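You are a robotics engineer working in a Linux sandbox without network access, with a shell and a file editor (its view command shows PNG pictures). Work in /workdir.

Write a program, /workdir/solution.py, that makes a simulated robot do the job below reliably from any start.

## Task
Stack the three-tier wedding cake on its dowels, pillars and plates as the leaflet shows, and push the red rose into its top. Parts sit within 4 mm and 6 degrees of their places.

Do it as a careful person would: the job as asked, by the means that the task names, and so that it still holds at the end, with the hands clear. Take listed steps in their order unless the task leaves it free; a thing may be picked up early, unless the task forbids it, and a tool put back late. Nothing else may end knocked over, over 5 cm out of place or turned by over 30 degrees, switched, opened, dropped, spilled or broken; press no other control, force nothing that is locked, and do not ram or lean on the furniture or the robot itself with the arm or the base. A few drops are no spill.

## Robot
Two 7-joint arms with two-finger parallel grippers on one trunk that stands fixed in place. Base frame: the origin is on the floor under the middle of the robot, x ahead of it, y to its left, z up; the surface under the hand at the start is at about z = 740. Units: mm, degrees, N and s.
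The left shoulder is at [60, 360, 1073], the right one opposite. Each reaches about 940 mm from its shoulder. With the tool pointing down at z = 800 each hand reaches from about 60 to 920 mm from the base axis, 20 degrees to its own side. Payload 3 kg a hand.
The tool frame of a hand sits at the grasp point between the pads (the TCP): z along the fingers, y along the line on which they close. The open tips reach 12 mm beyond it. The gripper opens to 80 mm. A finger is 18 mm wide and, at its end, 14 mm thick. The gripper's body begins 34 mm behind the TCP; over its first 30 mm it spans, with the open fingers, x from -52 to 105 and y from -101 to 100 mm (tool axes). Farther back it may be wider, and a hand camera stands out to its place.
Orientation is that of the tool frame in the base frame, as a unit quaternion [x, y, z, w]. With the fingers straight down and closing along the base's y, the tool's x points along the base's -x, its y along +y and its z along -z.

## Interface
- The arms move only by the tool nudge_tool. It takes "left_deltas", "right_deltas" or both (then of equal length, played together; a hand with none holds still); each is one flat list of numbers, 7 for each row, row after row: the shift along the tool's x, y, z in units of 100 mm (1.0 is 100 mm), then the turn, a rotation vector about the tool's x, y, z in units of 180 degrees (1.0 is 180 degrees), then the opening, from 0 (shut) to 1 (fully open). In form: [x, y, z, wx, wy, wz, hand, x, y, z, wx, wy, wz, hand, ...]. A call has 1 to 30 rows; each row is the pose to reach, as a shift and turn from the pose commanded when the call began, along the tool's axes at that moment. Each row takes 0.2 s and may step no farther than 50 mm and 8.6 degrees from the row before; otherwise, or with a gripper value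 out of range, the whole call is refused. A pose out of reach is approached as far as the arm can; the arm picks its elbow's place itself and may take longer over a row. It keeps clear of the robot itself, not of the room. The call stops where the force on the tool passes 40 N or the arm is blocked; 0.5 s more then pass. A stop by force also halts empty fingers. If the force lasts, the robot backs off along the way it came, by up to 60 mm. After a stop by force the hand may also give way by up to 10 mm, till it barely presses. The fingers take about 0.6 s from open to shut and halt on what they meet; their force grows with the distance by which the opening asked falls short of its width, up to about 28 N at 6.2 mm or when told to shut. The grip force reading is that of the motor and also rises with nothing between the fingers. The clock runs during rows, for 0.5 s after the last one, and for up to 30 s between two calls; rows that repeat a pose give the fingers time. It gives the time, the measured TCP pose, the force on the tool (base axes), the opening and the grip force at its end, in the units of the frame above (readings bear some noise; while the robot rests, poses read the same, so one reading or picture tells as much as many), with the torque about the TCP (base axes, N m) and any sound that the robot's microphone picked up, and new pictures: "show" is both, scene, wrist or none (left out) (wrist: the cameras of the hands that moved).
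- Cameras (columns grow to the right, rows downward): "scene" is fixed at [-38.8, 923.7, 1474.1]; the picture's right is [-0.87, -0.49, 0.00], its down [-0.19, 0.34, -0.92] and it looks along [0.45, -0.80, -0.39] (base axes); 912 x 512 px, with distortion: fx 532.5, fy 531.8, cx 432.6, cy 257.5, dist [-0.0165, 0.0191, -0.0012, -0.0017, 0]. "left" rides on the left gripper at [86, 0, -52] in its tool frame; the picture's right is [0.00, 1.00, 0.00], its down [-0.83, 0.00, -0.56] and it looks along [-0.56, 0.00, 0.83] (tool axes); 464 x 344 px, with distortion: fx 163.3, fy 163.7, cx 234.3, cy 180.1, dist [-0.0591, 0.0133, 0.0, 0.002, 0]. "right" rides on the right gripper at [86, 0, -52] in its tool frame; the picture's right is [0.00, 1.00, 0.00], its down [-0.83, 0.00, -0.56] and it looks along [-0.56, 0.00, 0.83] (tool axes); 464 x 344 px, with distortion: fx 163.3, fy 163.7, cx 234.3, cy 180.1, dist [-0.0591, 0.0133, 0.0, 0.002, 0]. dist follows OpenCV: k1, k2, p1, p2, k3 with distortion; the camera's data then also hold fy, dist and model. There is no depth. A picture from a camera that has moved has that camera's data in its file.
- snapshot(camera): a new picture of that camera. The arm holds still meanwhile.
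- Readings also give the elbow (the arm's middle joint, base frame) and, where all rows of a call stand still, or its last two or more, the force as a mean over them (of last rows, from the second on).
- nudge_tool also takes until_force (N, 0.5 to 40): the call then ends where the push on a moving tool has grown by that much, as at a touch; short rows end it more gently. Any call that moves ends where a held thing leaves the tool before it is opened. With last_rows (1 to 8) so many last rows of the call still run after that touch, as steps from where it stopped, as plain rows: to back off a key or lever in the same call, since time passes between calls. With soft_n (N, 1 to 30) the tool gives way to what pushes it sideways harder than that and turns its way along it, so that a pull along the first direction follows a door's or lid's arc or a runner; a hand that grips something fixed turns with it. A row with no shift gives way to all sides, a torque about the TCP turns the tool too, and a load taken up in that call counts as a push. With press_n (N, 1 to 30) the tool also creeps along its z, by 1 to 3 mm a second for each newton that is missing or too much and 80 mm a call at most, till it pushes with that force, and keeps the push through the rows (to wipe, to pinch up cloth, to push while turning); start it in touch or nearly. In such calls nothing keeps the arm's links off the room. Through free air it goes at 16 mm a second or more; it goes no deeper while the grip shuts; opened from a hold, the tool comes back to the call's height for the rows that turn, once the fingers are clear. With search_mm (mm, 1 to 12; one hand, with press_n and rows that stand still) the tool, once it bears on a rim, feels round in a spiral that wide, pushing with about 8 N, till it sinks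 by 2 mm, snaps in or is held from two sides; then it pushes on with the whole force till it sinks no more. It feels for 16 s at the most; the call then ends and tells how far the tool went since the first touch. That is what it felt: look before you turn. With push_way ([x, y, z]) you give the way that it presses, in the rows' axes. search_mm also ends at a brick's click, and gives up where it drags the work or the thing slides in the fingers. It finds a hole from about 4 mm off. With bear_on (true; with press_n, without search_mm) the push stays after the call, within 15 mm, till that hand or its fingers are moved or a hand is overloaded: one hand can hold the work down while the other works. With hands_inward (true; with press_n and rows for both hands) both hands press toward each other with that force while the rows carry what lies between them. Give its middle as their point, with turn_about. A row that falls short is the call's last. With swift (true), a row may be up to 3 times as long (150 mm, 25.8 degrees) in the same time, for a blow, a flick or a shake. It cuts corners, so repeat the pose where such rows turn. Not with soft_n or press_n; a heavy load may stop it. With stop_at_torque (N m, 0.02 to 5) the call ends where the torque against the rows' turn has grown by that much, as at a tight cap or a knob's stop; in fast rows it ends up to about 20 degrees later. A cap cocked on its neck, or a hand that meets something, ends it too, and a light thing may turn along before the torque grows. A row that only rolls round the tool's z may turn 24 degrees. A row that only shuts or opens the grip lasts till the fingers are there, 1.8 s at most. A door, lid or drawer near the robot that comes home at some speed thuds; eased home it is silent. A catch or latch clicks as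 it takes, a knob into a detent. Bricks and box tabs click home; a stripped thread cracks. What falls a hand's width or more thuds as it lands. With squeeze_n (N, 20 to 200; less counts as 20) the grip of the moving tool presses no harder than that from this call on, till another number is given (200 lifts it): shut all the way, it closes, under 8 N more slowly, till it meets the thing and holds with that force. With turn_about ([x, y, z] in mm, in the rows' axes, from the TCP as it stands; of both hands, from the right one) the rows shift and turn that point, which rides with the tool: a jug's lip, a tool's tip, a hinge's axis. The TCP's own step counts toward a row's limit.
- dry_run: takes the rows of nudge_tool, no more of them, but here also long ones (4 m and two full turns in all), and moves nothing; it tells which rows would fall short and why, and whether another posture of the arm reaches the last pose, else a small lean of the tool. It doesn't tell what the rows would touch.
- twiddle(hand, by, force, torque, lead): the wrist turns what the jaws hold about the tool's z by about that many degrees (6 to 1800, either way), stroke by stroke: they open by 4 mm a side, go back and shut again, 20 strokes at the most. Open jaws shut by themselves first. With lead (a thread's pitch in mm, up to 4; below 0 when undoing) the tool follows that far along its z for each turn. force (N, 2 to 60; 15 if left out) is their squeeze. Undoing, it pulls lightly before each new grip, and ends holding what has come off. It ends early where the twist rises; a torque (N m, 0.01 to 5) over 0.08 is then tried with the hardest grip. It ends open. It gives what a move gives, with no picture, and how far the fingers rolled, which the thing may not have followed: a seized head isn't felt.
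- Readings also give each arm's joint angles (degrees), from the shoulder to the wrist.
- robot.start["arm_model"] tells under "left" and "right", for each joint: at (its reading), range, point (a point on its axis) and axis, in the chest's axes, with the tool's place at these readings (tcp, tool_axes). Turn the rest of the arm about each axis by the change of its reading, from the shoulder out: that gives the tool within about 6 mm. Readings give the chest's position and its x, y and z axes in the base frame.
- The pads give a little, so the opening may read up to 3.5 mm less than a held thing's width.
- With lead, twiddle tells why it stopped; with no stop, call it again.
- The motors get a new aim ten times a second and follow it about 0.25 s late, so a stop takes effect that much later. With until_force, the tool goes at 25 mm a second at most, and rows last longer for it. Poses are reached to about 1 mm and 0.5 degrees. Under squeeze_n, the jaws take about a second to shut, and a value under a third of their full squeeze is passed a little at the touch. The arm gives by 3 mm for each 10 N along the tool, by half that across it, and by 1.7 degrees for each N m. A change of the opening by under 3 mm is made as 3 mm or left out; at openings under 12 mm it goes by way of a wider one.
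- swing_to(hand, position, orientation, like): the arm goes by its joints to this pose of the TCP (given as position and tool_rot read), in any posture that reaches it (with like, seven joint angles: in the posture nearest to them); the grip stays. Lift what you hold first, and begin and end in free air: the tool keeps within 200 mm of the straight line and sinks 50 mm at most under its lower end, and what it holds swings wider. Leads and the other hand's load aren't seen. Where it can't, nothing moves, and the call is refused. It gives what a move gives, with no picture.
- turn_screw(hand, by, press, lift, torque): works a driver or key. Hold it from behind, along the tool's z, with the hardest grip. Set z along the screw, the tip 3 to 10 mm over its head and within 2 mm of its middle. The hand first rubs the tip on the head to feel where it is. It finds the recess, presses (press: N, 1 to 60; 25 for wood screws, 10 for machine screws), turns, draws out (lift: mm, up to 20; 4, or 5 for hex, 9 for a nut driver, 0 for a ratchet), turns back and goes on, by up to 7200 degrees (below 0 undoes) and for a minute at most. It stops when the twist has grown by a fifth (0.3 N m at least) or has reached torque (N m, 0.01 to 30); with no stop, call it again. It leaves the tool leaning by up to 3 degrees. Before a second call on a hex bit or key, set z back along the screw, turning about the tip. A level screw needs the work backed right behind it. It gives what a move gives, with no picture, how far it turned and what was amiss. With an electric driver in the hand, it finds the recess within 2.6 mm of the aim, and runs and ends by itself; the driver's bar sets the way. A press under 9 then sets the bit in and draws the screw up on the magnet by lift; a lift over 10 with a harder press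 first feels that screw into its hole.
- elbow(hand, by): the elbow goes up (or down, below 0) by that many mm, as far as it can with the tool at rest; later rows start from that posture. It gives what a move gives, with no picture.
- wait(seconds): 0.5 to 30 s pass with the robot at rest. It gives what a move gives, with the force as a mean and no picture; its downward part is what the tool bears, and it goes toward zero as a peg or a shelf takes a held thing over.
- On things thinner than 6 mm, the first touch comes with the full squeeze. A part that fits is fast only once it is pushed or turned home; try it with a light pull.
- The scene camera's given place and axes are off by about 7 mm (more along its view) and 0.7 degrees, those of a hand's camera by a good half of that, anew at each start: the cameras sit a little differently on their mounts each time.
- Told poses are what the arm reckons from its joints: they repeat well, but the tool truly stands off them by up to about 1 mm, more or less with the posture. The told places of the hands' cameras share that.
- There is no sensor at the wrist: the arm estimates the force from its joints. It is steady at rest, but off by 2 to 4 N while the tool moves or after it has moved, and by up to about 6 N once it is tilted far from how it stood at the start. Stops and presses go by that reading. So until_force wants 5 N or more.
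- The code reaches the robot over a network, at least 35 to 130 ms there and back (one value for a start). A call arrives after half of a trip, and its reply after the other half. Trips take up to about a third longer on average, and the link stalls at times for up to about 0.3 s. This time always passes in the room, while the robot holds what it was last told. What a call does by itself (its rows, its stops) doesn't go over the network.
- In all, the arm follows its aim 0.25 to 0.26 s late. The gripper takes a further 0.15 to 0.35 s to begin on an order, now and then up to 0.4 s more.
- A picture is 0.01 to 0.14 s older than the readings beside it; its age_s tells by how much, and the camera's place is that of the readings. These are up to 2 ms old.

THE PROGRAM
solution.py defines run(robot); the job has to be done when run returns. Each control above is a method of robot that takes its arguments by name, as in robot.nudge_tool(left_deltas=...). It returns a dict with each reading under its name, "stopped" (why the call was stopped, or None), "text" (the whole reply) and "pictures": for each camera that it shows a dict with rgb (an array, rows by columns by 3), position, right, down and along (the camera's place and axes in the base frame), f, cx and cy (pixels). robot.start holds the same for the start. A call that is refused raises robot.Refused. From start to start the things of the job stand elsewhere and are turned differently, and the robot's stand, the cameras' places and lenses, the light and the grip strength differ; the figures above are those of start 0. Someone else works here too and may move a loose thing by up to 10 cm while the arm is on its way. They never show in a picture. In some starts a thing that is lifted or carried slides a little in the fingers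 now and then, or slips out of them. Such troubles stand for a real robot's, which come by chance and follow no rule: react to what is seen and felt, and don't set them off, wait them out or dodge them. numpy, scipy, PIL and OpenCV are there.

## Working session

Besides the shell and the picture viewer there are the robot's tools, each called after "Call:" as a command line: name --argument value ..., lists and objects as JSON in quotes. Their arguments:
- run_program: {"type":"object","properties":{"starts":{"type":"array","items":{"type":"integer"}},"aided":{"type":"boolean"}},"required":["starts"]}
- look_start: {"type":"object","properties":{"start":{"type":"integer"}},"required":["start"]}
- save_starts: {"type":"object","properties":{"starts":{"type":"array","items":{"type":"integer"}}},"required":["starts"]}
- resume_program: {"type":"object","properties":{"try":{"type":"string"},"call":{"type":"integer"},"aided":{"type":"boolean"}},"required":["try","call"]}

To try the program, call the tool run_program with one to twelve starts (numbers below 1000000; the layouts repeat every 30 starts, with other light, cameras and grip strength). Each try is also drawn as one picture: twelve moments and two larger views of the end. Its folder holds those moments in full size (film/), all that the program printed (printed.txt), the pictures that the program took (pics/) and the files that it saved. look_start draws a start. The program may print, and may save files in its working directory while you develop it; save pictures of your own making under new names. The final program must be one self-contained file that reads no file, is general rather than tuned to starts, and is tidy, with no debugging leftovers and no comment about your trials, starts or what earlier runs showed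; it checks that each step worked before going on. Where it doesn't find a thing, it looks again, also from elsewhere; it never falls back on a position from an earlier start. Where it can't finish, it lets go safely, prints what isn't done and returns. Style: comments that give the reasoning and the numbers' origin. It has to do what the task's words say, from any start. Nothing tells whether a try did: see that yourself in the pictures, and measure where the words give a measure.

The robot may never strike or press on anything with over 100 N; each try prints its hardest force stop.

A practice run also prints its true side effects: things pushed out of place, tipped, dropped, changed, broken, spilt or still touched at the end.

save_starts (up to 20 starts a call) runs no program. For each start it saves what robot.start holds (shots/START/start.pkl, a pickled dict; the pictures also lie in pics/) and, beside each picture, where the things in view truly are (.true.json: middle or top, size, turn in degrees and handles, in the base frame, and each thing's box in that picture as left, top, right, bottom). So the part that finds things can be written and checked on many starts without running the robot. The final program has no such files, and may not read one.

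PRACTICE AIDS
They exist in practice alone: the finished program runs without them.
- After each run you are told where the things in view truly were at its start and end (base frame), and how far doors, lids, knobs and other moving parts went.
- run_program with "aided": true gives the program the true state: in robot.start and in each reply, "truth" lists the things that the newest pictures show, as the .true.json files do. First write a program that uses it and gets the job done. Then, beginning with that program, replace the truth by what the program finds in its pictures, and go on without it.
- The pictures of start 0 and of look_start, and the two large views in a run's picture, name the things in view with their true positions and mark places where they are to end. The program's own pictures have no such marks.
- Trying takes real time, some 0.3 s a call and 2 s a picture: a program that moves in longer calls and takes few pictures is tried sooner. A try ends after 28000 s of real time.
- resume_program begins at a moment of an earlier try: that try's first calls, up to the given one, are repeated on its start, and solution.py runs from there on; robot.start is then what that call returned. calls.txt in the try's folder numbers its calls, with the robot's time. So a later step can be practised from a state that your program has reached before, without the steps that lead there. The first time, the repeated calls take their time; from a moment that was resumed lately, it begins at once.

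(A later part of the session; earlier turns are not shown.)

Call:
run_program --starts '[100,101,102,103,104,105,106,107,108,109,110,111]' --aided false

```text
start 100: the program ran to its end; ended at 854 s after 597 calls; force stops 0; side effects: none; picture: runs/051_start100/film.png
truly, at the start (base frame, mm): bottom cake tier middle [795.0, 50.0, 796.0], turned -90.0 degrees; long cake dowel middle [630.0, -115.0, 814.0], turned -90.0 degrees; long cake pillar middle [697.0, -115.0, 780.0], turned -90.0 degrees; long cake dowel middle [630.0, -163.0, 814.0], turned -90.0 degrees; long cake pillar middle [697.0, -177.0, 780.0], turned -90.0 degrees; long cake dowel middle [630.0, -211.0, 814.0], turned -90.0 degrees; long cake pillar middle [697.0, -239.0, 780.0], turned -90.0 degrees; long cake dowel middle [630.0, -259.0, 814.0], turned -90.0 degrees; long cake pillar middle [697.0, -301.0, 780.0], turned -90.0 degrees; large separator plate middle [830.0, -255.0, 765.0], turned -90.0 degrees; middle cake tier middle [700.0, 320.0, 808.0], turned -90.0 degrees; short cake dowel middle [780.0, -115.0, 797.0], turned -90.0 degrees; short cake pillar middle [630.0, 110.0, 772.0], turned -90.0 degrees; short cake dowel middle [830.0, -115.0, 797.0], turned -90.0 degrees; short cake pillar middle [630.0, 50.0, 772.0], turned -90.0 degrees; short cake dowel middle [880.0, -115.0, 797.0], turned -90.0 degrees
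truly, at the end (base frame, mm): bottom cake tier middle [795.0, 50.0, 796.0], turned -90.0 degrees; long cake pillar middle [831.0, 14.0, 872.0], turned -90.0 degrees; long cake pillar middle [832.0, 87.0, 872.0], turned -76.0 degrees; long cake pillar middle [758.0, 14.0, 872.0], turned -68.0 degrees; long cake pillar middle [758.0, 87.0, 872.0], turned -86.0 degrees; large separator plate middle [795.0, 50.0, 906.0], turned -90.0 degrees; middle cake tier middle [795.0, 50.0, 943.0], turned -90.0 degrees; short cake pillar middle [828.0, 49.0, 1001.0], turned -89.0 degrees; short cake pillar middle [777.0, 20.0, 1001.0], turned -82.0 degrees; short cake pillar middle [778.0, 79.0, 1001.0], turned -82.0 degrees; small separator plate middle [794.0, 50.0, 1028.0], turned -91.0 degrees; top cake tier middle [794.0, 50.0, 1056.0], turned -91.0 degrees; large red sugar rose middle [793.0, 49.0, 1087.0], turned -68.0 degrees
Done: survey of the table
Done: long dowels
Done: long pillars
Done: large plate
Done: middle tier
Done: short dowels
Done: short pillars
Done: small plate
Done: top tier
Done: rose

start 101: the program ran to its end; ended at 838 s after 597 calls; force stops 0; side effects: none; picture: runs/051_start101/film.png
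truly, at the start (base frame, mm): bottom cake tier middle [795.0, 50.0, 796.0], turned -90.0 degrees; long cake dowel middle [630.0, -115.0, 814.0], turned -90.0 degrees; long cake pillar middle [697.0, -115.0, 780.0], turned -90.0 degrees; long cake dowel middle [630.0, -163.0, 814.0], turned -90.0 degrees; long cake pillar middle [697.0, -177.0, 780.0], turned -90.0 degrees; long cake dowel middle [630.0, -211.0, 814.0], turned -90.0 degrees; long cake pillar middle [697.0, -239.0, 780.0], turned -90.0 degrees; long cake dowel middle [630.0, -259.0, 814.0], turned -90.0 degrees; long cake pillar middle [697.0, -301.0, 780.0], turned -90.0 degrees; large separator plate middle [830.0, -255.0, 765.0], turned -90.0 degrees; middle cake tier middle [700.0, 320.0, 808.0], turned -90.0 degrees; short cake dowel middle [780.0, -115.0, 797.0], turned -90.0 degrees; short cake pillar middle [630.0, 110.0, 772.0], turned -90.0 degrees; short cake dowel middle [830.0, -115.0, 797.0], turned -90.0 degrees; short cake pillar middle [630.0, 50.0, 772.0], turned -90.0 degrees; short cake dowel middle [880.0, -115.0, 797.0], turned -90.0 degrees
truly, at the end (base frame, mm): bottom cake tier middle [795.0, 50.0, 796.0], turned -90.0 degrees; long cake pillar middle [832.0, 13.0, 872.0], turned -90.0 degrees; long cake pillar middle [832.0, 86.0, 872.0], turned -67.0 degrees; long cake pillar middle [758.0, 14.0, 872.0], turned -68.0 degrees; long cake pillar middle [759.0, 87.0, 872.0], turned -85.0 degrees; large separator plate middle [795.0, 50.0, 906.0], turned -91.0 degrees; middle cake tier middle [795.0, 50.0, 943.0], turned -91.0 degrees; short cake pillar middle [828.0, 49.0, 1001.0], turned -90.0 degrees; short cake pillar middle [777.0, 21.0, 1001.0], turned -82.0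 degrees; short cake pillar middle [778.0, 79.0, 1001.0], turned -82.0 degrees; small separator plate middle [794.0, 49.0, 1028.0], turned -91.0 degrees; top cake tier middle [794.0, 49.0, 1056.0], turned -91.0 degrees; large red sugar rose middle [795.0, 50.0, 1087.0], turned -70.0 degrees
Done: survey of the table
Done: long dowels
Done: long pillars
Done: large plate
Done: middle tier
Done: short dowels
Done: short pillars
Done: small plate
Done: top tier
Done: rose

start 102: the program ran to its end; ended at 870 s after 600 calls; force stops 0; side effects: none; picture: runs/051_start102/film.png
truly, at the start (base frame, mm): bottom cake tier middle [795.0, 50.0, 796.0], turned -90.0 degrees; long cake dowel middle [630.0, -115.0, 814.0], turned -90.0 degrees; long cake pillar middle [697.0, -115.0, 780.0], turned -90.0 degrees; long cake dowel middle [630.0, -163.0, 814.0], turned -90.0 degrees; long cake pillar middle [697.0, -177.0, 780.0], turned -90.0 degrees; long cake dowel middle [630.0, -211.0, 814.0], turned -90.0 degrees; long cake pillar middle [697.0, -239.0, 780.0], turned -90.0 degrees; long cake dowel middle [630.0, -259.0, 814.0], turned -90.0 degrees; long cake pillar middle [697.0, -301.0, 780.0], turned -90.0 degrees; large separator plate middle [830.0, -255.0, 765.0], turned -90.0 degrees; middle cake tier middle [700.0, 320.0, 808.0], turned -90.0 degrees; short cake dowel middle [780.0, -115.0, 797.0], turned -90.0 degrees; short cake pillar middle [630.0, 110.0, 772.0], turned -90.0 degrees; short cake dowel middle [830.0, -115.0, 797.0], turned -90.0 degrees; short cake pillar middle [630.0, 50.0, 772.0], turned -90.0 degrees; short cake dowel middle [880.0, -115.0, 797.0], turned -90.0 degrees
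truly, at the end (base frame, mm): bottom cake tier middle [795.0, 50.0, 796.0], turned -90.0 degrees; long cake pillar middle [832.0, 14.0, 872.0], turned -89.0 degrees; long cake pillar middle [832.0, 88.0, 872.0], turned -74.0 degrees; long cake pillar middle [759.0, 14.0, 872.0], turned -67.0 degrees; long cake pillar middle [758.0, 88.0, 872.0], turned -82.0 degrees; large separator plate middle [796.0, 51.0, 906.0], turned -90.0 degrees; middle cake tier middle [795.0, 51.0, 943.0], turned -90.0 degrees; short cake pillar middle [829.0, 51.0, 1001.0], turned -90.0 degrees; short cake pillar middle [778.0, 21.0, 1001.0], turned -81.0 degrees; short cake pillar middle [779.0, 80.0, 1001.0], turned -82.0 degrees; small separator plate middle [796.0, 50.0, 1028.0], turned -90.0 degrees; top cake tier middle [796.0, 50.0, 1056.0], turned -91.0 degrees; large red sugar rose middle [796.0, 50.0, 1087.0], turned -68.0 degrees
Done: survey of the table
Done: long dowels
Done: long pillars
Done: large plate
Done: middle tier
Done: short dowels
Done: short pillars
Done: small plate
Done: top tier
Done: rose

start 103: the program ran to its end; ended at 860 s after 615 calls; force stops 0; side effects: none; picture: runs/051_start103/film.png
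truly, at the start (base frame, mm): bottom cake tier middle [795.0, 50.0, 796.0], turned -90.0 degrees; long cake dowel middle [630.0, -115.0, 814.0], turned -90.0 degrees; long cake pillar middle [697.0, -115.0, 780.0], turned -90.0 degrees; long cake dowel middle [630.0, -163.0, 814.0], turned -90.0 degrees; long cake pillar middle [697.0, -177.0, 780.0], turned -90.0 degrees; long cake dowel middle [630.0, -211.0, 814.0], turned -90.0 degrees; long cake pillar middle [697.0, -239.0, 780.0], turned -90.0 degrees; long cake dowel middle [630.0, -259.0, 814.0], turned -90.0 degrees; long cake pillar middle [697.0, -301.0, 780.0], turned -90.0 degrees; large separator plate middle [830.0, -255.0, 765.0], turned -90.0 degrees; middle cake tier middle [700.0, 320.0, 808.0], turned -90.0 degrees; short cake dowel middle [780.0, -115.0, 797.0], turned -90.0 degrees; short cake pillar middle [630.0, 110.0, 772.0], turned -90.0 degrees; short cake dowel middle [830.0, -115.0, 797.0], turned -90.0 degrees; short cake pillar middle [630.0, 50.0, 772.0], turned -90.0 degrees; short cake dowel middle [880.0, -115.0, 797.0], turned -90.0 degrees
truly, at the end (base frame, mm): bottom cake tier middle [795.0, 50.0, 796.0], turned -90.0 degrees; long cake pillar middle [832.0, 14.0, 872.0], turned -91.0 degrees; long cake pillar middle [832.0, 87.0, 872.0], turned -77.0 degrees; long cake pillar middle [758.0, 14.0, 872.0], turned -69.0 degrees; long cake pillar middle [759.0, 87.0, 872.0], turned -96.0 degrees; large separator plate middle [796.0, 51.0, 906.0], turned -90.0 degrees; middle cake tier middle [795.0, 51.0, 943.0], turned -90.0 degrees; short cake pillar middle [829.0, 50.0, 1001.0], turned -90.0 degrees; short cake pillar middle [779.0, 20.0, 1001.0], turned -82.0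 degrees; short cake pillar middle [779.0, 79.0, 1001.0], turned -82.0 degrees; small separator plate middle [795.0, 50.0, 1028.0], turned -90.0 degrees; top cake tier middle [795.0, 49.0, 1056.0], turned -90.0 degrees; large red sugar rose middle [796.0, 49.0, 1087.0], turned -67.0 degrees
Done: survey of the table
Done: long dowels
Done: long pillars
Done: large plate
Done: middle tier
Done: short dowels
Done: short pillars
Done: small plate
Done: top tier
Done: rose

start 104: the program ran to its end; ended at 918 s after 627 calls; force stops 0; side effects: none; picture: runs/051_start104/film.png
truly, at the start (base frame, mm): bottom cake tier middle [795.0, 50.0, 796.0], turned -90.0 degrees; long cake dowel middle [630.0, -115.0, 814.0], turned -90.0 degrees; long cake pillar middle [697.0, -115.0, 780.0], turned -90.0 degrees; long cake dowel middle [630.0, -163.0, 814.0], turned -90.0 degrees; long cake pillar middle [697.0, -177.0, 780.0], turned -90.0 degrees; long cake dowel middle [630.0, -211.0, 814.0], turned -90.0 degrees; long cake pillar middle [697.0, -239.0, 780.0], turned -90.0 degrees; long cake dowel middle [630.0, -259.0, 814.0], turned -90.0 degrees; long cake pillar middle [697.0, -301.0, 780.0], turned -90.0 degrees; large separator plate middle [830.0, -255.0, 765.0], turned -90.0 degrees; middle cake tier middle [700.0, 320.0, 808.0], turned -90.0 degrees; short cake dowel middle [780.0, -115.0, 797.0], turned -90.0 degrees; short cake pillar middle [630.0, 110.0, 772.0], turned -90.0 degrees; short cake dowel middle [830.0, -115.0, 797.0], turned -90.0 degrees; short cake pillar middle [630.0, 50.0, 772.0], turned -90.0 degrees; short cake dowel middle [880.0, -115.0, 797.0], turned -90.0 degrees
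truly, at the end (base frame, mm): bottom cake tier middle [795.0, 50.0, 796.0], turned -90.0 degrees; long cake pillar middle [832.0, 13.0, 872.0], turned -90.0 degrees; long cake pillar middle [832.0, 86.0, 872.0], turned -75.0 degrees; long cake pillar middle [758.0, 13.0, 872.0], turned -68.0 degrees; long cake pillar middle [759.0, 87.0, 872.0], turned -82.0 degrees; large separator plate middle [795.0, 50.0, 906.0], turned -90.0 degrees; middle cake tier middle [795.0, 50.0, 943.0], turned -90.0 degrees; short cake pillar middle [829.0, 49.0, 1001.0], turned -90.0 degrees; short cake pillar middle [778.0, 20.0, 1001.0], turned -83.0 degrees; short cake pillar middle [779.0, 79.0, 1001.0], turned -82.0 degrees; small separator plate middle [796.0, 50.0, 1028.0], turned -91.0 degrees; top cake tier middle [796.0, 50.0, 1056.0], turned -90.0 degrees; large red sugar rose middle [796.0, 51.0, 1087.0], turned -69.0 degrees
Done: survey of the table
Done: long dowels
Done: long pillars
Done: large plate
Done: middle tier
Done: short dowels
Done: short pillars
Done: small plate
Done: top tier
Done: rose

start 105: the program ran to its end; ended at 875 s after 601 calls; force stops 0; side effects: none; picture: runs/051_start105/film.png
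truly, at the start (base frame, mm): bottom cake tier middle [795.0, 50.0, 796.0], turned -90.0 degrees; long cake dowel middle [630.0, -115.0, 814.0], turned -90.0 degrees; long cake pillar middle [697.0, -115.0, 780.0], turned -90.0 degrees; long cake dowel middle [630.0, -163.0, 814.0], turned -90.0 degrees; long cake pillar middle [697.0, -177.0, 780.0], turned -90.0 degrees; long cake dowel middle [630.0, -211.0, 814.0], turned -90.0 degrees; long cake pillar middle [697.0, -239.0, 780.0], turned -90.0 degrees; long cake dowel middle [630.0, -259.0, 814.0], turned -90.0 degrees; long cake pillar middle [697.0, -301.0, 780.0], turned -90.0 degrees; large separator plate middle [830.0, -255.0, 765.0], turned -90.0 degrees; middle cake tier middle [700.0, 320.0, 808.0], turned -90.0 degrees; short cake dowel middle [780.0, -115.0, 797.0], turned -90.0 degrees; short cake pillar middle [630.0, 110.0, 772.0], turned -90.0 degrees; short cake dowel middle [830.0, -115.0, 797.0], turned -90.0 degrees; short cake pillar middle [630.0, 50.0, 772.0], turned -90.0 degrees; short cake dowel middle [880.0, -115.0, 797.0], turned -90.0 degrees
truly, at the end (base frame, mm): bottom cake tier middle [795.0, 50.0, 796.0], turned -90.0 degrees; long cake pillar middle [832.0, 13.0, 872.0], turned -91.0 degrees; long cake pillar middle [833.0, 87.0, 872.0], turned -75.0 degrees; long cake pillar middle [759.0, 14.0, 872.0], turned -69.0 degrees; long cake pillar middle [759.0, 87.0, 872.0], turned -82.0 degrees; large separator plate middle [796.0, 51.0, 906.0], turned -90.0 degrees; middle cake tier middle [796.0, 51.0, 943.0], turned -89.0 degrees; short cake pillar middle [829.0, 51.0, 1001.0], turned -90.0 degrees; short cake pillar middle [779.0, 20.0, 1001.0], turned -82.0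 degrees; short cake pillar middle [778.0, 79.0, 1001.0], turned -82.0 degrees; small separator plate middle [795.0, 51.0, 1028.0], turned -89.0 degrees; top cake tier middle [795.0, 51.0, 1056.0], turned -90.0 degrees; large red sugar rose middle [795.0, 52.0, 1087.0], turned -69.0 degrees
Done: survey of the table
Done: long dowels
Done: long pillars
Done: large plate
Done: middle tier
Done: short dowels
Done: short pillars
Done: small plate
Done: top tier
Done: rose

start 106: the program ran to its end; ended at 937 s after 659 calls; force stops 0; side effects: none; picture: runs/051_start106/film.png
truly, at the start (base frame, mm): bottom cake tier middle [795.0, 50.0, 796.0], turned -90.0 degrees; long cake dowel middle [630.0, -115.0, 814.0], turned -90.0 degrees; long cake pillar middle [697.0, -115.0, 780.0], turned -90.0 degrees; long cake dowel middle [630.0, -163.0, 814.0], turned -90.0 degrees; long cake pillar middle [697.0, -177.0, 780.0], turned -90.0 degrees; long cake dowel middle [630.0, -211.0, 814.0], turned -90.0 degrees; long cake pillar middle [697.0, -239.0, 780.0], turned -90.0 degrees; long cake dowel middle [630.0, -259.0, 814.0], turned -90.0 degrees; long cake pillar middle [697.0, -301.0, 780.0], turned -90.0 degrees; large separator plate middle [830.0, -255.0, 765.0], turned -90.0 degrees; middle cake tier middle [700.0, 320.0, 808.0], turned -90.0 degrees; short cake dowel middle [780.0, -115.0, 797.0], turned -90.0 degrees; short cake pillar middle [630.0, 110.0, 772.0], turned -90.0 degrees; short cake dowel middle [830.0, -115.0, 797.0], turned -90.0 degrees; short cake pillar middle [630.0, 50.0, 772.0], turned -90.0 degrees; short cake dowel middle [880.0, -115.0, 797.0], turned -90.0 degrees
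truly, at the end (base frame, mm): bottom cake tier middle [795.0, 50.0, 796.0], turned -90.0 degrees; long cake pillar middle [832.0, 14.0, 872.0], turned -90.0 degrees; long cake pillar middle [832.0, 88.0, 872.0], turned -75.0 degrees; long cake pillar middle [759.0, 14.0, 872.0], turned -68.0 degrees; long cake pillar middle [758.0, 88.0, 872.0], turned -91.0 degrees; large separator plate middle [795.0, 51.0, 906.0], turned -90.0 degrees; middle cake tier middle [795.0, 50.0, 943.0], turned -89.0 degrees; short cake pillar middle [828.0, 51.0, 1001.0], turned -89.0 degrees; short cake pillar middle [778.0, 19.0, 1002.0], turned -86.0 degrees; short cake pillar middle [777.0, 79.0, 1002.0], turned -79.0 degrees; small separator plate middle [789.0, 48.0, 1036.0], turned -79.0 degrees; top cake tier middle [787.0, 42.0, 1064.0], turned -91.0 degrees; large red sugar rose middle [631.0, -314.0, 783.0], turned -90.0 degrees
Done: survey of the table
Done: long dowels
Done: long pillars
Done: large plate
Done: middle tier
Done: short dowels
Done: short pillars
Done: small plate
Gave up: the top tier is neither at its place nor on the table. Not done: top tier, rose.

start 107: the program ran to its end; ended at 960 s after 646 calls; force stops 0; side effects: none; picture: runs/051_start107/film.png
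truly, at the start (base frame, mm): bottom cake tier middle [795.0, 50.0, 796.0], turned -90.0 degrees; long cake dowel middle [630.0, -115.0, 814.0], turned -90.0 degrees; long cake pillar middle [697.0, -115.0, 780.0], turned -90.0 degrees; long cake dowel middle [630.0, -163.0, 814.0], turned -90.0 degrees; long cake pillar middle [697.0, -177.0, 780.0], turned -90.0 degrees; long cake dowel middle [630.0, -211.0, 814.0], turned -90.0 degrees; long cake pillar middle [697.0, -239.0, 780.0], turned -90.0 degrees; long cake dowel middle [630.0, -259.0, 814.0], turned -90.0 degrees; long cake pillar middle [697.0, -301.0, 780.0], turned -90.0 degrees; large separator plate middle [830.0, -255.0, 765.0], turned -90.0 degrees; middle cake tier middle [700.0, 320.0, 808.0], turned -90.0 degrees; short cake dowel middle [780.0, -115.0, 797.0], turned -90.0 degrees; short cake pillar middle [630.0, 110.0, 772.0], turned -90.0 degrees; short cake dowel middle [830.0, -115.0, 797.0], turned -90.0 degrees; short cake pillar middle [630.0, 50.0, 772.0], turned -90.0 degrees; short cake dowel middle [880.0, -115.0, 797.0], turned -90.0 degrees
truly, at the end (base frame, mm): bottom cake tier middle [795.0, 50.0, 796.0], turned -90.0 degrees; long cake pillar middle [833.0, 14.0, 872.0], turned -90.0 degrees; long cake pillar middle [832.0, 88.0, 872.0], turned -76.0 degrees; long cake pillar middle [759.0, 14.0, 872.0], turned -65.0 degrees; long cake pillar middle [759.0, 87.0, 872.0], turned -91.0 degrees; large separator plate middle [796.0, 51.0, 906.0], turned -90.0 degrees; middle cake tier middle [796.0, 51.0, 943.0], turned -90.0 degrees; short cake pillar middle [830.0, 51.0, 1001.0], turned -90.0 degrees; short cake pillar middle [779.0, 21.0, 1001.0], turned -83.0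 degrees; short cake pillar middle [778.0, 79.0, 1001.0], turned -84.0 degrees; small separator plate middle [796.0, 51.0, 1028.0], turned -89.0 degrees; top cake tier middle [796.0, 51.0, 1056.0], turned -98.0 degrees; large red sugar rose middle [796.0, 51.0, 1087.0], turned -69.0 degrees
Done: survey of the table
Done: long dowels
Done: long pillars
Done: large plate
Done: middle tier
Done: short dowels
Done: short pillars
Done: small plate
Done: top tier
Done: rose

start 108: the program ran to its end; ended at 912 s after 627 calls; force stops 0; side effects: none; picture: runs/051_start108/film.png
truly, at the start (base frame, mm): bottom cake tier middle [795.0, 50.0, 796.0], turned -90.0 degrees; long cake dowel middle [630.0, -115.0, 814.0], turned -90.0 degrees; long cake pillar middle [697.0, -115.0, 780.0], turned -90.0 degrees; long cake dowel middle [630.0, -163.0, 814.0], turned -90.0 degrees; long cake pillar middle [697.0, -177.0, 780.0], turned -90.0 degrees; long cake dowel middle [630.0, -211.0, 814.0], turned -90.0 degrees; long cake pillar middle [697.0, -239.0, 780.0], turned -90.0 degrees; long cake dowel middle [630.0, -259.0, 814.0], turned -90.0 degrees; long cake pillar middle [697.0, -301.0, 780.0], turned -90.0 degrees; large separator plate middle [830.0, -255.0, 765.0], turned -90.0 degrees; middle cake tier middle [700.0, 320.0, 808.0], turned -90.0 degrees; short cake dowel middle [780.0, -115.0, 797.0], turned -90.0 degrees; short cake pillar middle [630.0, 110.0, 772.0], turned -90.0 degrees; short cake dowel middle [830.0, -115.0, 797.0], turned -90.0 degrees; short cake pillar middle [630.0, 50.0, 772.0], turned -90.0 degrees; short cake dowel middle [880.0, -115.0, 797.0], turned -90.0 degrees
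truly, at the end (base frame, mm): bottom cake tier middle [795.0, 50.0, 796.0], turned -90.0 degrees; long cake pillar middle [832.0, 13.0, 872.0], turned -91.0 degrees; long cake pillar middle [832.0, 86.0, 872.0], turned -77.0 degrees; long cake pillar middle [758.0, 13.0, 872.0], turned -69.0 degrees; long cake pillar middle [759.0, 87.0, 872.0], turned -75.0 degrees; large separator plate middle [795.0, 50.0, 906.0], turned -90.0 degrees; middle cake tier middle [794.0, 50.0, 943.0], turned -91.0 degrees; short cake pillar middle [828.0, 50.0, 1001.0], turned -90.0 degrees; short cake pillar middle [777.0, 21.0, 1001.0], turned -82.0 degrees; short cake pillar middle [777.0, 79.0, 1001.0], turned -82.0 degrees; small separator plate middle [794.0, 49.0, 1028.0], turned -91.0 degrees; top cake tier middle [794.0, 49.0, 1056.0], turned -90.0 degrees; large red sugar rose middle [795.0, 50.0, 1087.0], turned -70.0 degrees
Done: survey of the table
Done: long dowels
Done: long pillars
Setback: stopped in row 4 (right hand): the held thing left the tool; the commanded pose is now the measured one
Done: large plate
Done: middle tier
Done: short dowels
Done: short pillars
Done: small plate
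Done: top tier
Done: rose

start 109: the program ran to its end; ended at 883 s after 632 calls; force stops 1, the hardest at 40 N; side effects: none; picture: runs/051_start109/film.png
truly, at the start (base frame, mm): bottom cake tier middle [795.0, 50.0, 796.0], turned -90.0 degrees; long cake dowel middle [630.0, -115.0, 814.0], turned -90.0 degrees; long cake pillar middle [697.0, -115.0, 780.0], turned -90.0 degrees; long cake dowel middle [630.0, -163.0, 814.0], turned -90.0 degrees; long cake pillar middle [697.0, -177.0, 780.0], turned -90.0 degrees; long cake dowel middle [630.0, -211.0, 814.0], turned -90.0 degrees; long cake pillar middle [697.0, -239.0, 780.0], turned -90.0 degrees; long cake dowel middle [630.0, -259.0, 814.0], turned -90.0 degrees; long cake pillar middle [697.0, -301.0, 780.0], turned -90.0 degrees; large separator plate middle [830.0, -255.0, 765.0], turned -90.0 degrees; middle cake tier middle [700.0, 320.0, 808.0], turned -90.0 degrees; short cake dowel middle [780.0, -115.0, 797.0], turned -90.0 degrees; short cake pillar middle [630.0, 110.0, 772.0], turned -90.0 degrees; short cake dowel middle [830.0, -115.0, 797.0], turned -90.0 degrees; short cake pillar middle [630.0, 50.0, 772.0], turned -90.0 degrees; short cake dowel middle [880.0, -115.0, 797.0], turned -90.0 degrees
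truly, at the end (base frame, mm): bottom cake tier middle [795.0, 50.0, 796.0], turned -90.0 degrees; long cake pillar middle [831.0, 12.0, 872.0], turned -90.0 degrees; long cake pillar middle [832.0, 87.0, 872.0], turned -76.0 degrees; long cake pillar middle [758.0, 14.0, 872.0], turned -69.0 degrees; long cake pillar middle [758.0, 88.0, 872.0], turned -75.0 degrees; large separator plate middle [795.0, 50.0, 906.0], turned -91.0 degrees; middle cake tier middle [795.0, 50.0, 943.0], turned -92.0 degrees; short cake pillar middle [829.0, 48.0, 1001.0], turned -89.0 degrees; short cake pillar middle [776.0, 22.0, 1001.0], turned -81.0 degrees; short cake pillar middle [780.0, 80.0, 1001.0], turned -80.0 degrees; small separator plate middle [795.0, 50.0, 1028.0], turned -93.0 degrees; top cake tier middle [795.0, 50.0, 1056.0], turned -90.0 degrees; large red sugar rose middle [794.0, 50.0, 1087.0], turned -68.0 degrees
Done: survey of the table
Done: long dowels
Done: long pillars
Done: large plate
Done: middle tier
Done: short dowels
Done: short pillars
Done: small plate
Setback: stopped in row 4 (left hand): the held thing left the tool; the commanded pose is now the measured one
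Done: top tier
Done: rose

start 110: the program ran to its end; ended at 881 s after 614 calls; force stops 0; side effects: none; picture: runs/051_start110/film.png
truly, at the start (base frame, mm): bottom cake tier middle [795.0, 50.0, 796.0], turned -90.0 degrees; long cake dowel middle [630.0, -115.0, 814.0], turned -90.0 degrees; long cake pillar middle [697.0, -115.0, 780.0], turned -90.0 degrees; long cake dowel middle [630.0, -163.0, 814.0], turned -90.0 degrees; long cake pillar middle [697.0, -177.0, 780.0], turned -90.0 degrees; long cake dowel middle [630.0, -211.0, 814.0], turned -90.0 degrees; long cake pillar middle [697.0, -239.0, 780.0], turned -90.0 degrees; long cake dowel middle [630.0, -259.0, 814.0], turned -90.0 degrees; long cake pillar middle [697.0, -301.0, 780.0], turned -90.0 degrees; large separator plate middle [830.0, -255.0, 765.0], turned -90.0 degrees; middle cake tier middle [700.0, 320.0, 808.0], turned -90.0 degrees; short cake dowel middle [780.0, -115.0, 797.0], turned -90.0 degrees; short cake pillar middle [630.0, 110.0, 772.0], turned -90.0 degrees; short cake dowel middle [830.0, -115.0, 797.0], turned -90.0 degrees; short cake pillar middle [630.0, 50.0, 772.0], turned -90.0 degrees; short cake dowel middle [880.0, -115.0, 797.0], turned -90.0 degrees
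truly, at the end (base frame, mm): bottom cake tier middle [795.0, 50.0, 796.0], turned -90.0 degrees; long cake pillar middle [832.0, 13.0, 872.0], turned -90.0 degrees; long cake pillar middle [832.0, 87.0, 872.0], turned -75.0 degrees; long cake pillar middle [759.0, 13.0, 872.0], turned -67.0 degrees; long cake pillar middle [759.0, 86.0, 872.0], turned -89.0 degrees; large separator plate middle [796.0, 50.0, 906.0], turned -90.0 degrees; middle cake tier middle [795.0, 50.0, 943.0], turned -90.0 degrees; short cake pillar middle [829.0, 50.0, 1001.0], turned -90.0 degrees; short cake pillar middle [778.0, 20.0, 1001.0], turned -81.0 degrees; short cake pillar middle [778.0, 79.0, 1001.0], turned -83.0 degrees; small separator plate middle [795.0, 50.0, 1028.0], turned -90.0 degrees; top cake tier middle [794.0, 50.0, 1056.0], turned -90.0 degrees; large red sugar rose middle [794.0, 50.0, 1087.0], turned -69.0 degrees
Done: survey of the table
Done: long dowels
Done: long pillars
Done: large plate
Done: middle tier
Done: short dowels
Done: short pillars
Done: small plate
Done: top tier
Done: rose

start 111: the program ran to its end; ended at 850 s after 596 calls; force stops 0; side effects: none; picture: runs/051_start111/film.png
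truly, at the start (base frame, mm): bottom cake tier middle [795.0, 50.0, 796.0], turned -90.0 degrees; long cake dowel middle [630.0, -115.0, 814.0], turned -90.0 degrees; long cake pillar middle [697.0, -115.0, 780.0], turned -90.0 degrees; long cake dowel middle [630.0, -163.0, 814.0], turned -90.0 degrees; long cake pillar middle [697.0, -177.0, 780.0], turned -90.0 degrees; long cake dowel middle [630.0, -211.0, 814.0], turned -90.0 degrees; long cake pillar middle [697.0, -239.0, 780.0], turned -90.0 degrees; long cake dowel middle [630.0, -259.0, 814.0], turned -90.0 degrees; long cake pillar middle [697.0, -301.0, 780.0], turned -90.0 degrees; large separator plate middle [830.0, -255.0, 765.0], turned -90.0 degrees; middle cake tier middle [700.0, 320.0, 808.0], turned -90.0 degrees; short cake dowel middle [780.0, -115.0, 797.0], turned -90.0 degrees; short cake pillar middle [630.0, 110.0, 772.0], turned -90.0 degrees; short cake dowel middle [830.0, -115.0, 797.0], turned -90.0 degrees; short cake pillar middle [630.0, 50.0, 772.0], turned -90.0 degrees; short cake dowel middle [880.0, -115.0, 797.0], turned -90.0 degrees
truly, at the end (base frame, mm): bottom cake tier middle [795.0, 50.0, 796.0], turned -90.0 degrees; long cake pillar middle [832.0, 14.0, 872.0], turned -90.0 degrees; long cake pillar middle [832.0, 87.0, 872.0], turned -76.0 degrees; long cake pillar middle [758.0, 14.0, 872.0], turned -67.0 degrees; long cake pillar middle [758.0, 87.0, 872.0], turned -74.0 degrees; large separator plate middle [796.0, 51.0, 906.0], turned -90.0 degrees; middle cake tier middle [795.0, 50.0, 943.0], turned -89.0 degrees; short cake pillar middle [830.0, 50.0, 1001.0], turned -90.0 degrees; short cake pillar middle [779.0, 20.0, 1001.0], turned -82.0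 degrees; short cake pillar middle [778.0, 79.0, 1001.0], turned -82.0 degrees; small separator plate middle [796.0, 50.0, 1028.0], turned -89.0 degrees; top cake tier middle [796.0, 50.0, 1056.0], turned -90.0 degrees; large red sugar rose middle [796.0, 50.0, 1087.0], turned -67.0 degrees
Done: survey of the table
Done: long dowels
Done: long pillars
Done: large plate
Done: middle tier
Done: short dowels
Done: short pillars
Done: small plate
Done: top tier
Done: rose
```

```bash
cd /workdir && ls runs/051_start106 runs/051_start106/film && ls runs/051_start106/pics | wc -l && cat runs/051_start106/printed.txt && head -5 runs/051_start106/calls.txt | cut -c1-300
```

```text
runs/051_start106:
calls.txt
film
film.png
pics
printed.txt
solution.py

runs/051_start106/film:
00_0s.png
01_45s.png
02_79s.png
03_115s.png
04_164s.png
05_233s.png
06_293s.png
07_407s.png
08_560s.png
09_689s.png
10_806s.png
11_937s.png
220
Done: survey of the table
Done: long dowels
Done: long pillars
Done: large plate
Done: middle tier
Done: short dowels
Done: short pillars
Done: small plate
Gave up: the top tier is neither at its place nor on the table. Not done: top tier, rose.
1 2.0 s nudge_tool
2 4.0 s nudge_tool
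3 4.9 s elbow
4 7.3 s nudge_tool
5 7.3 s snapshot
```

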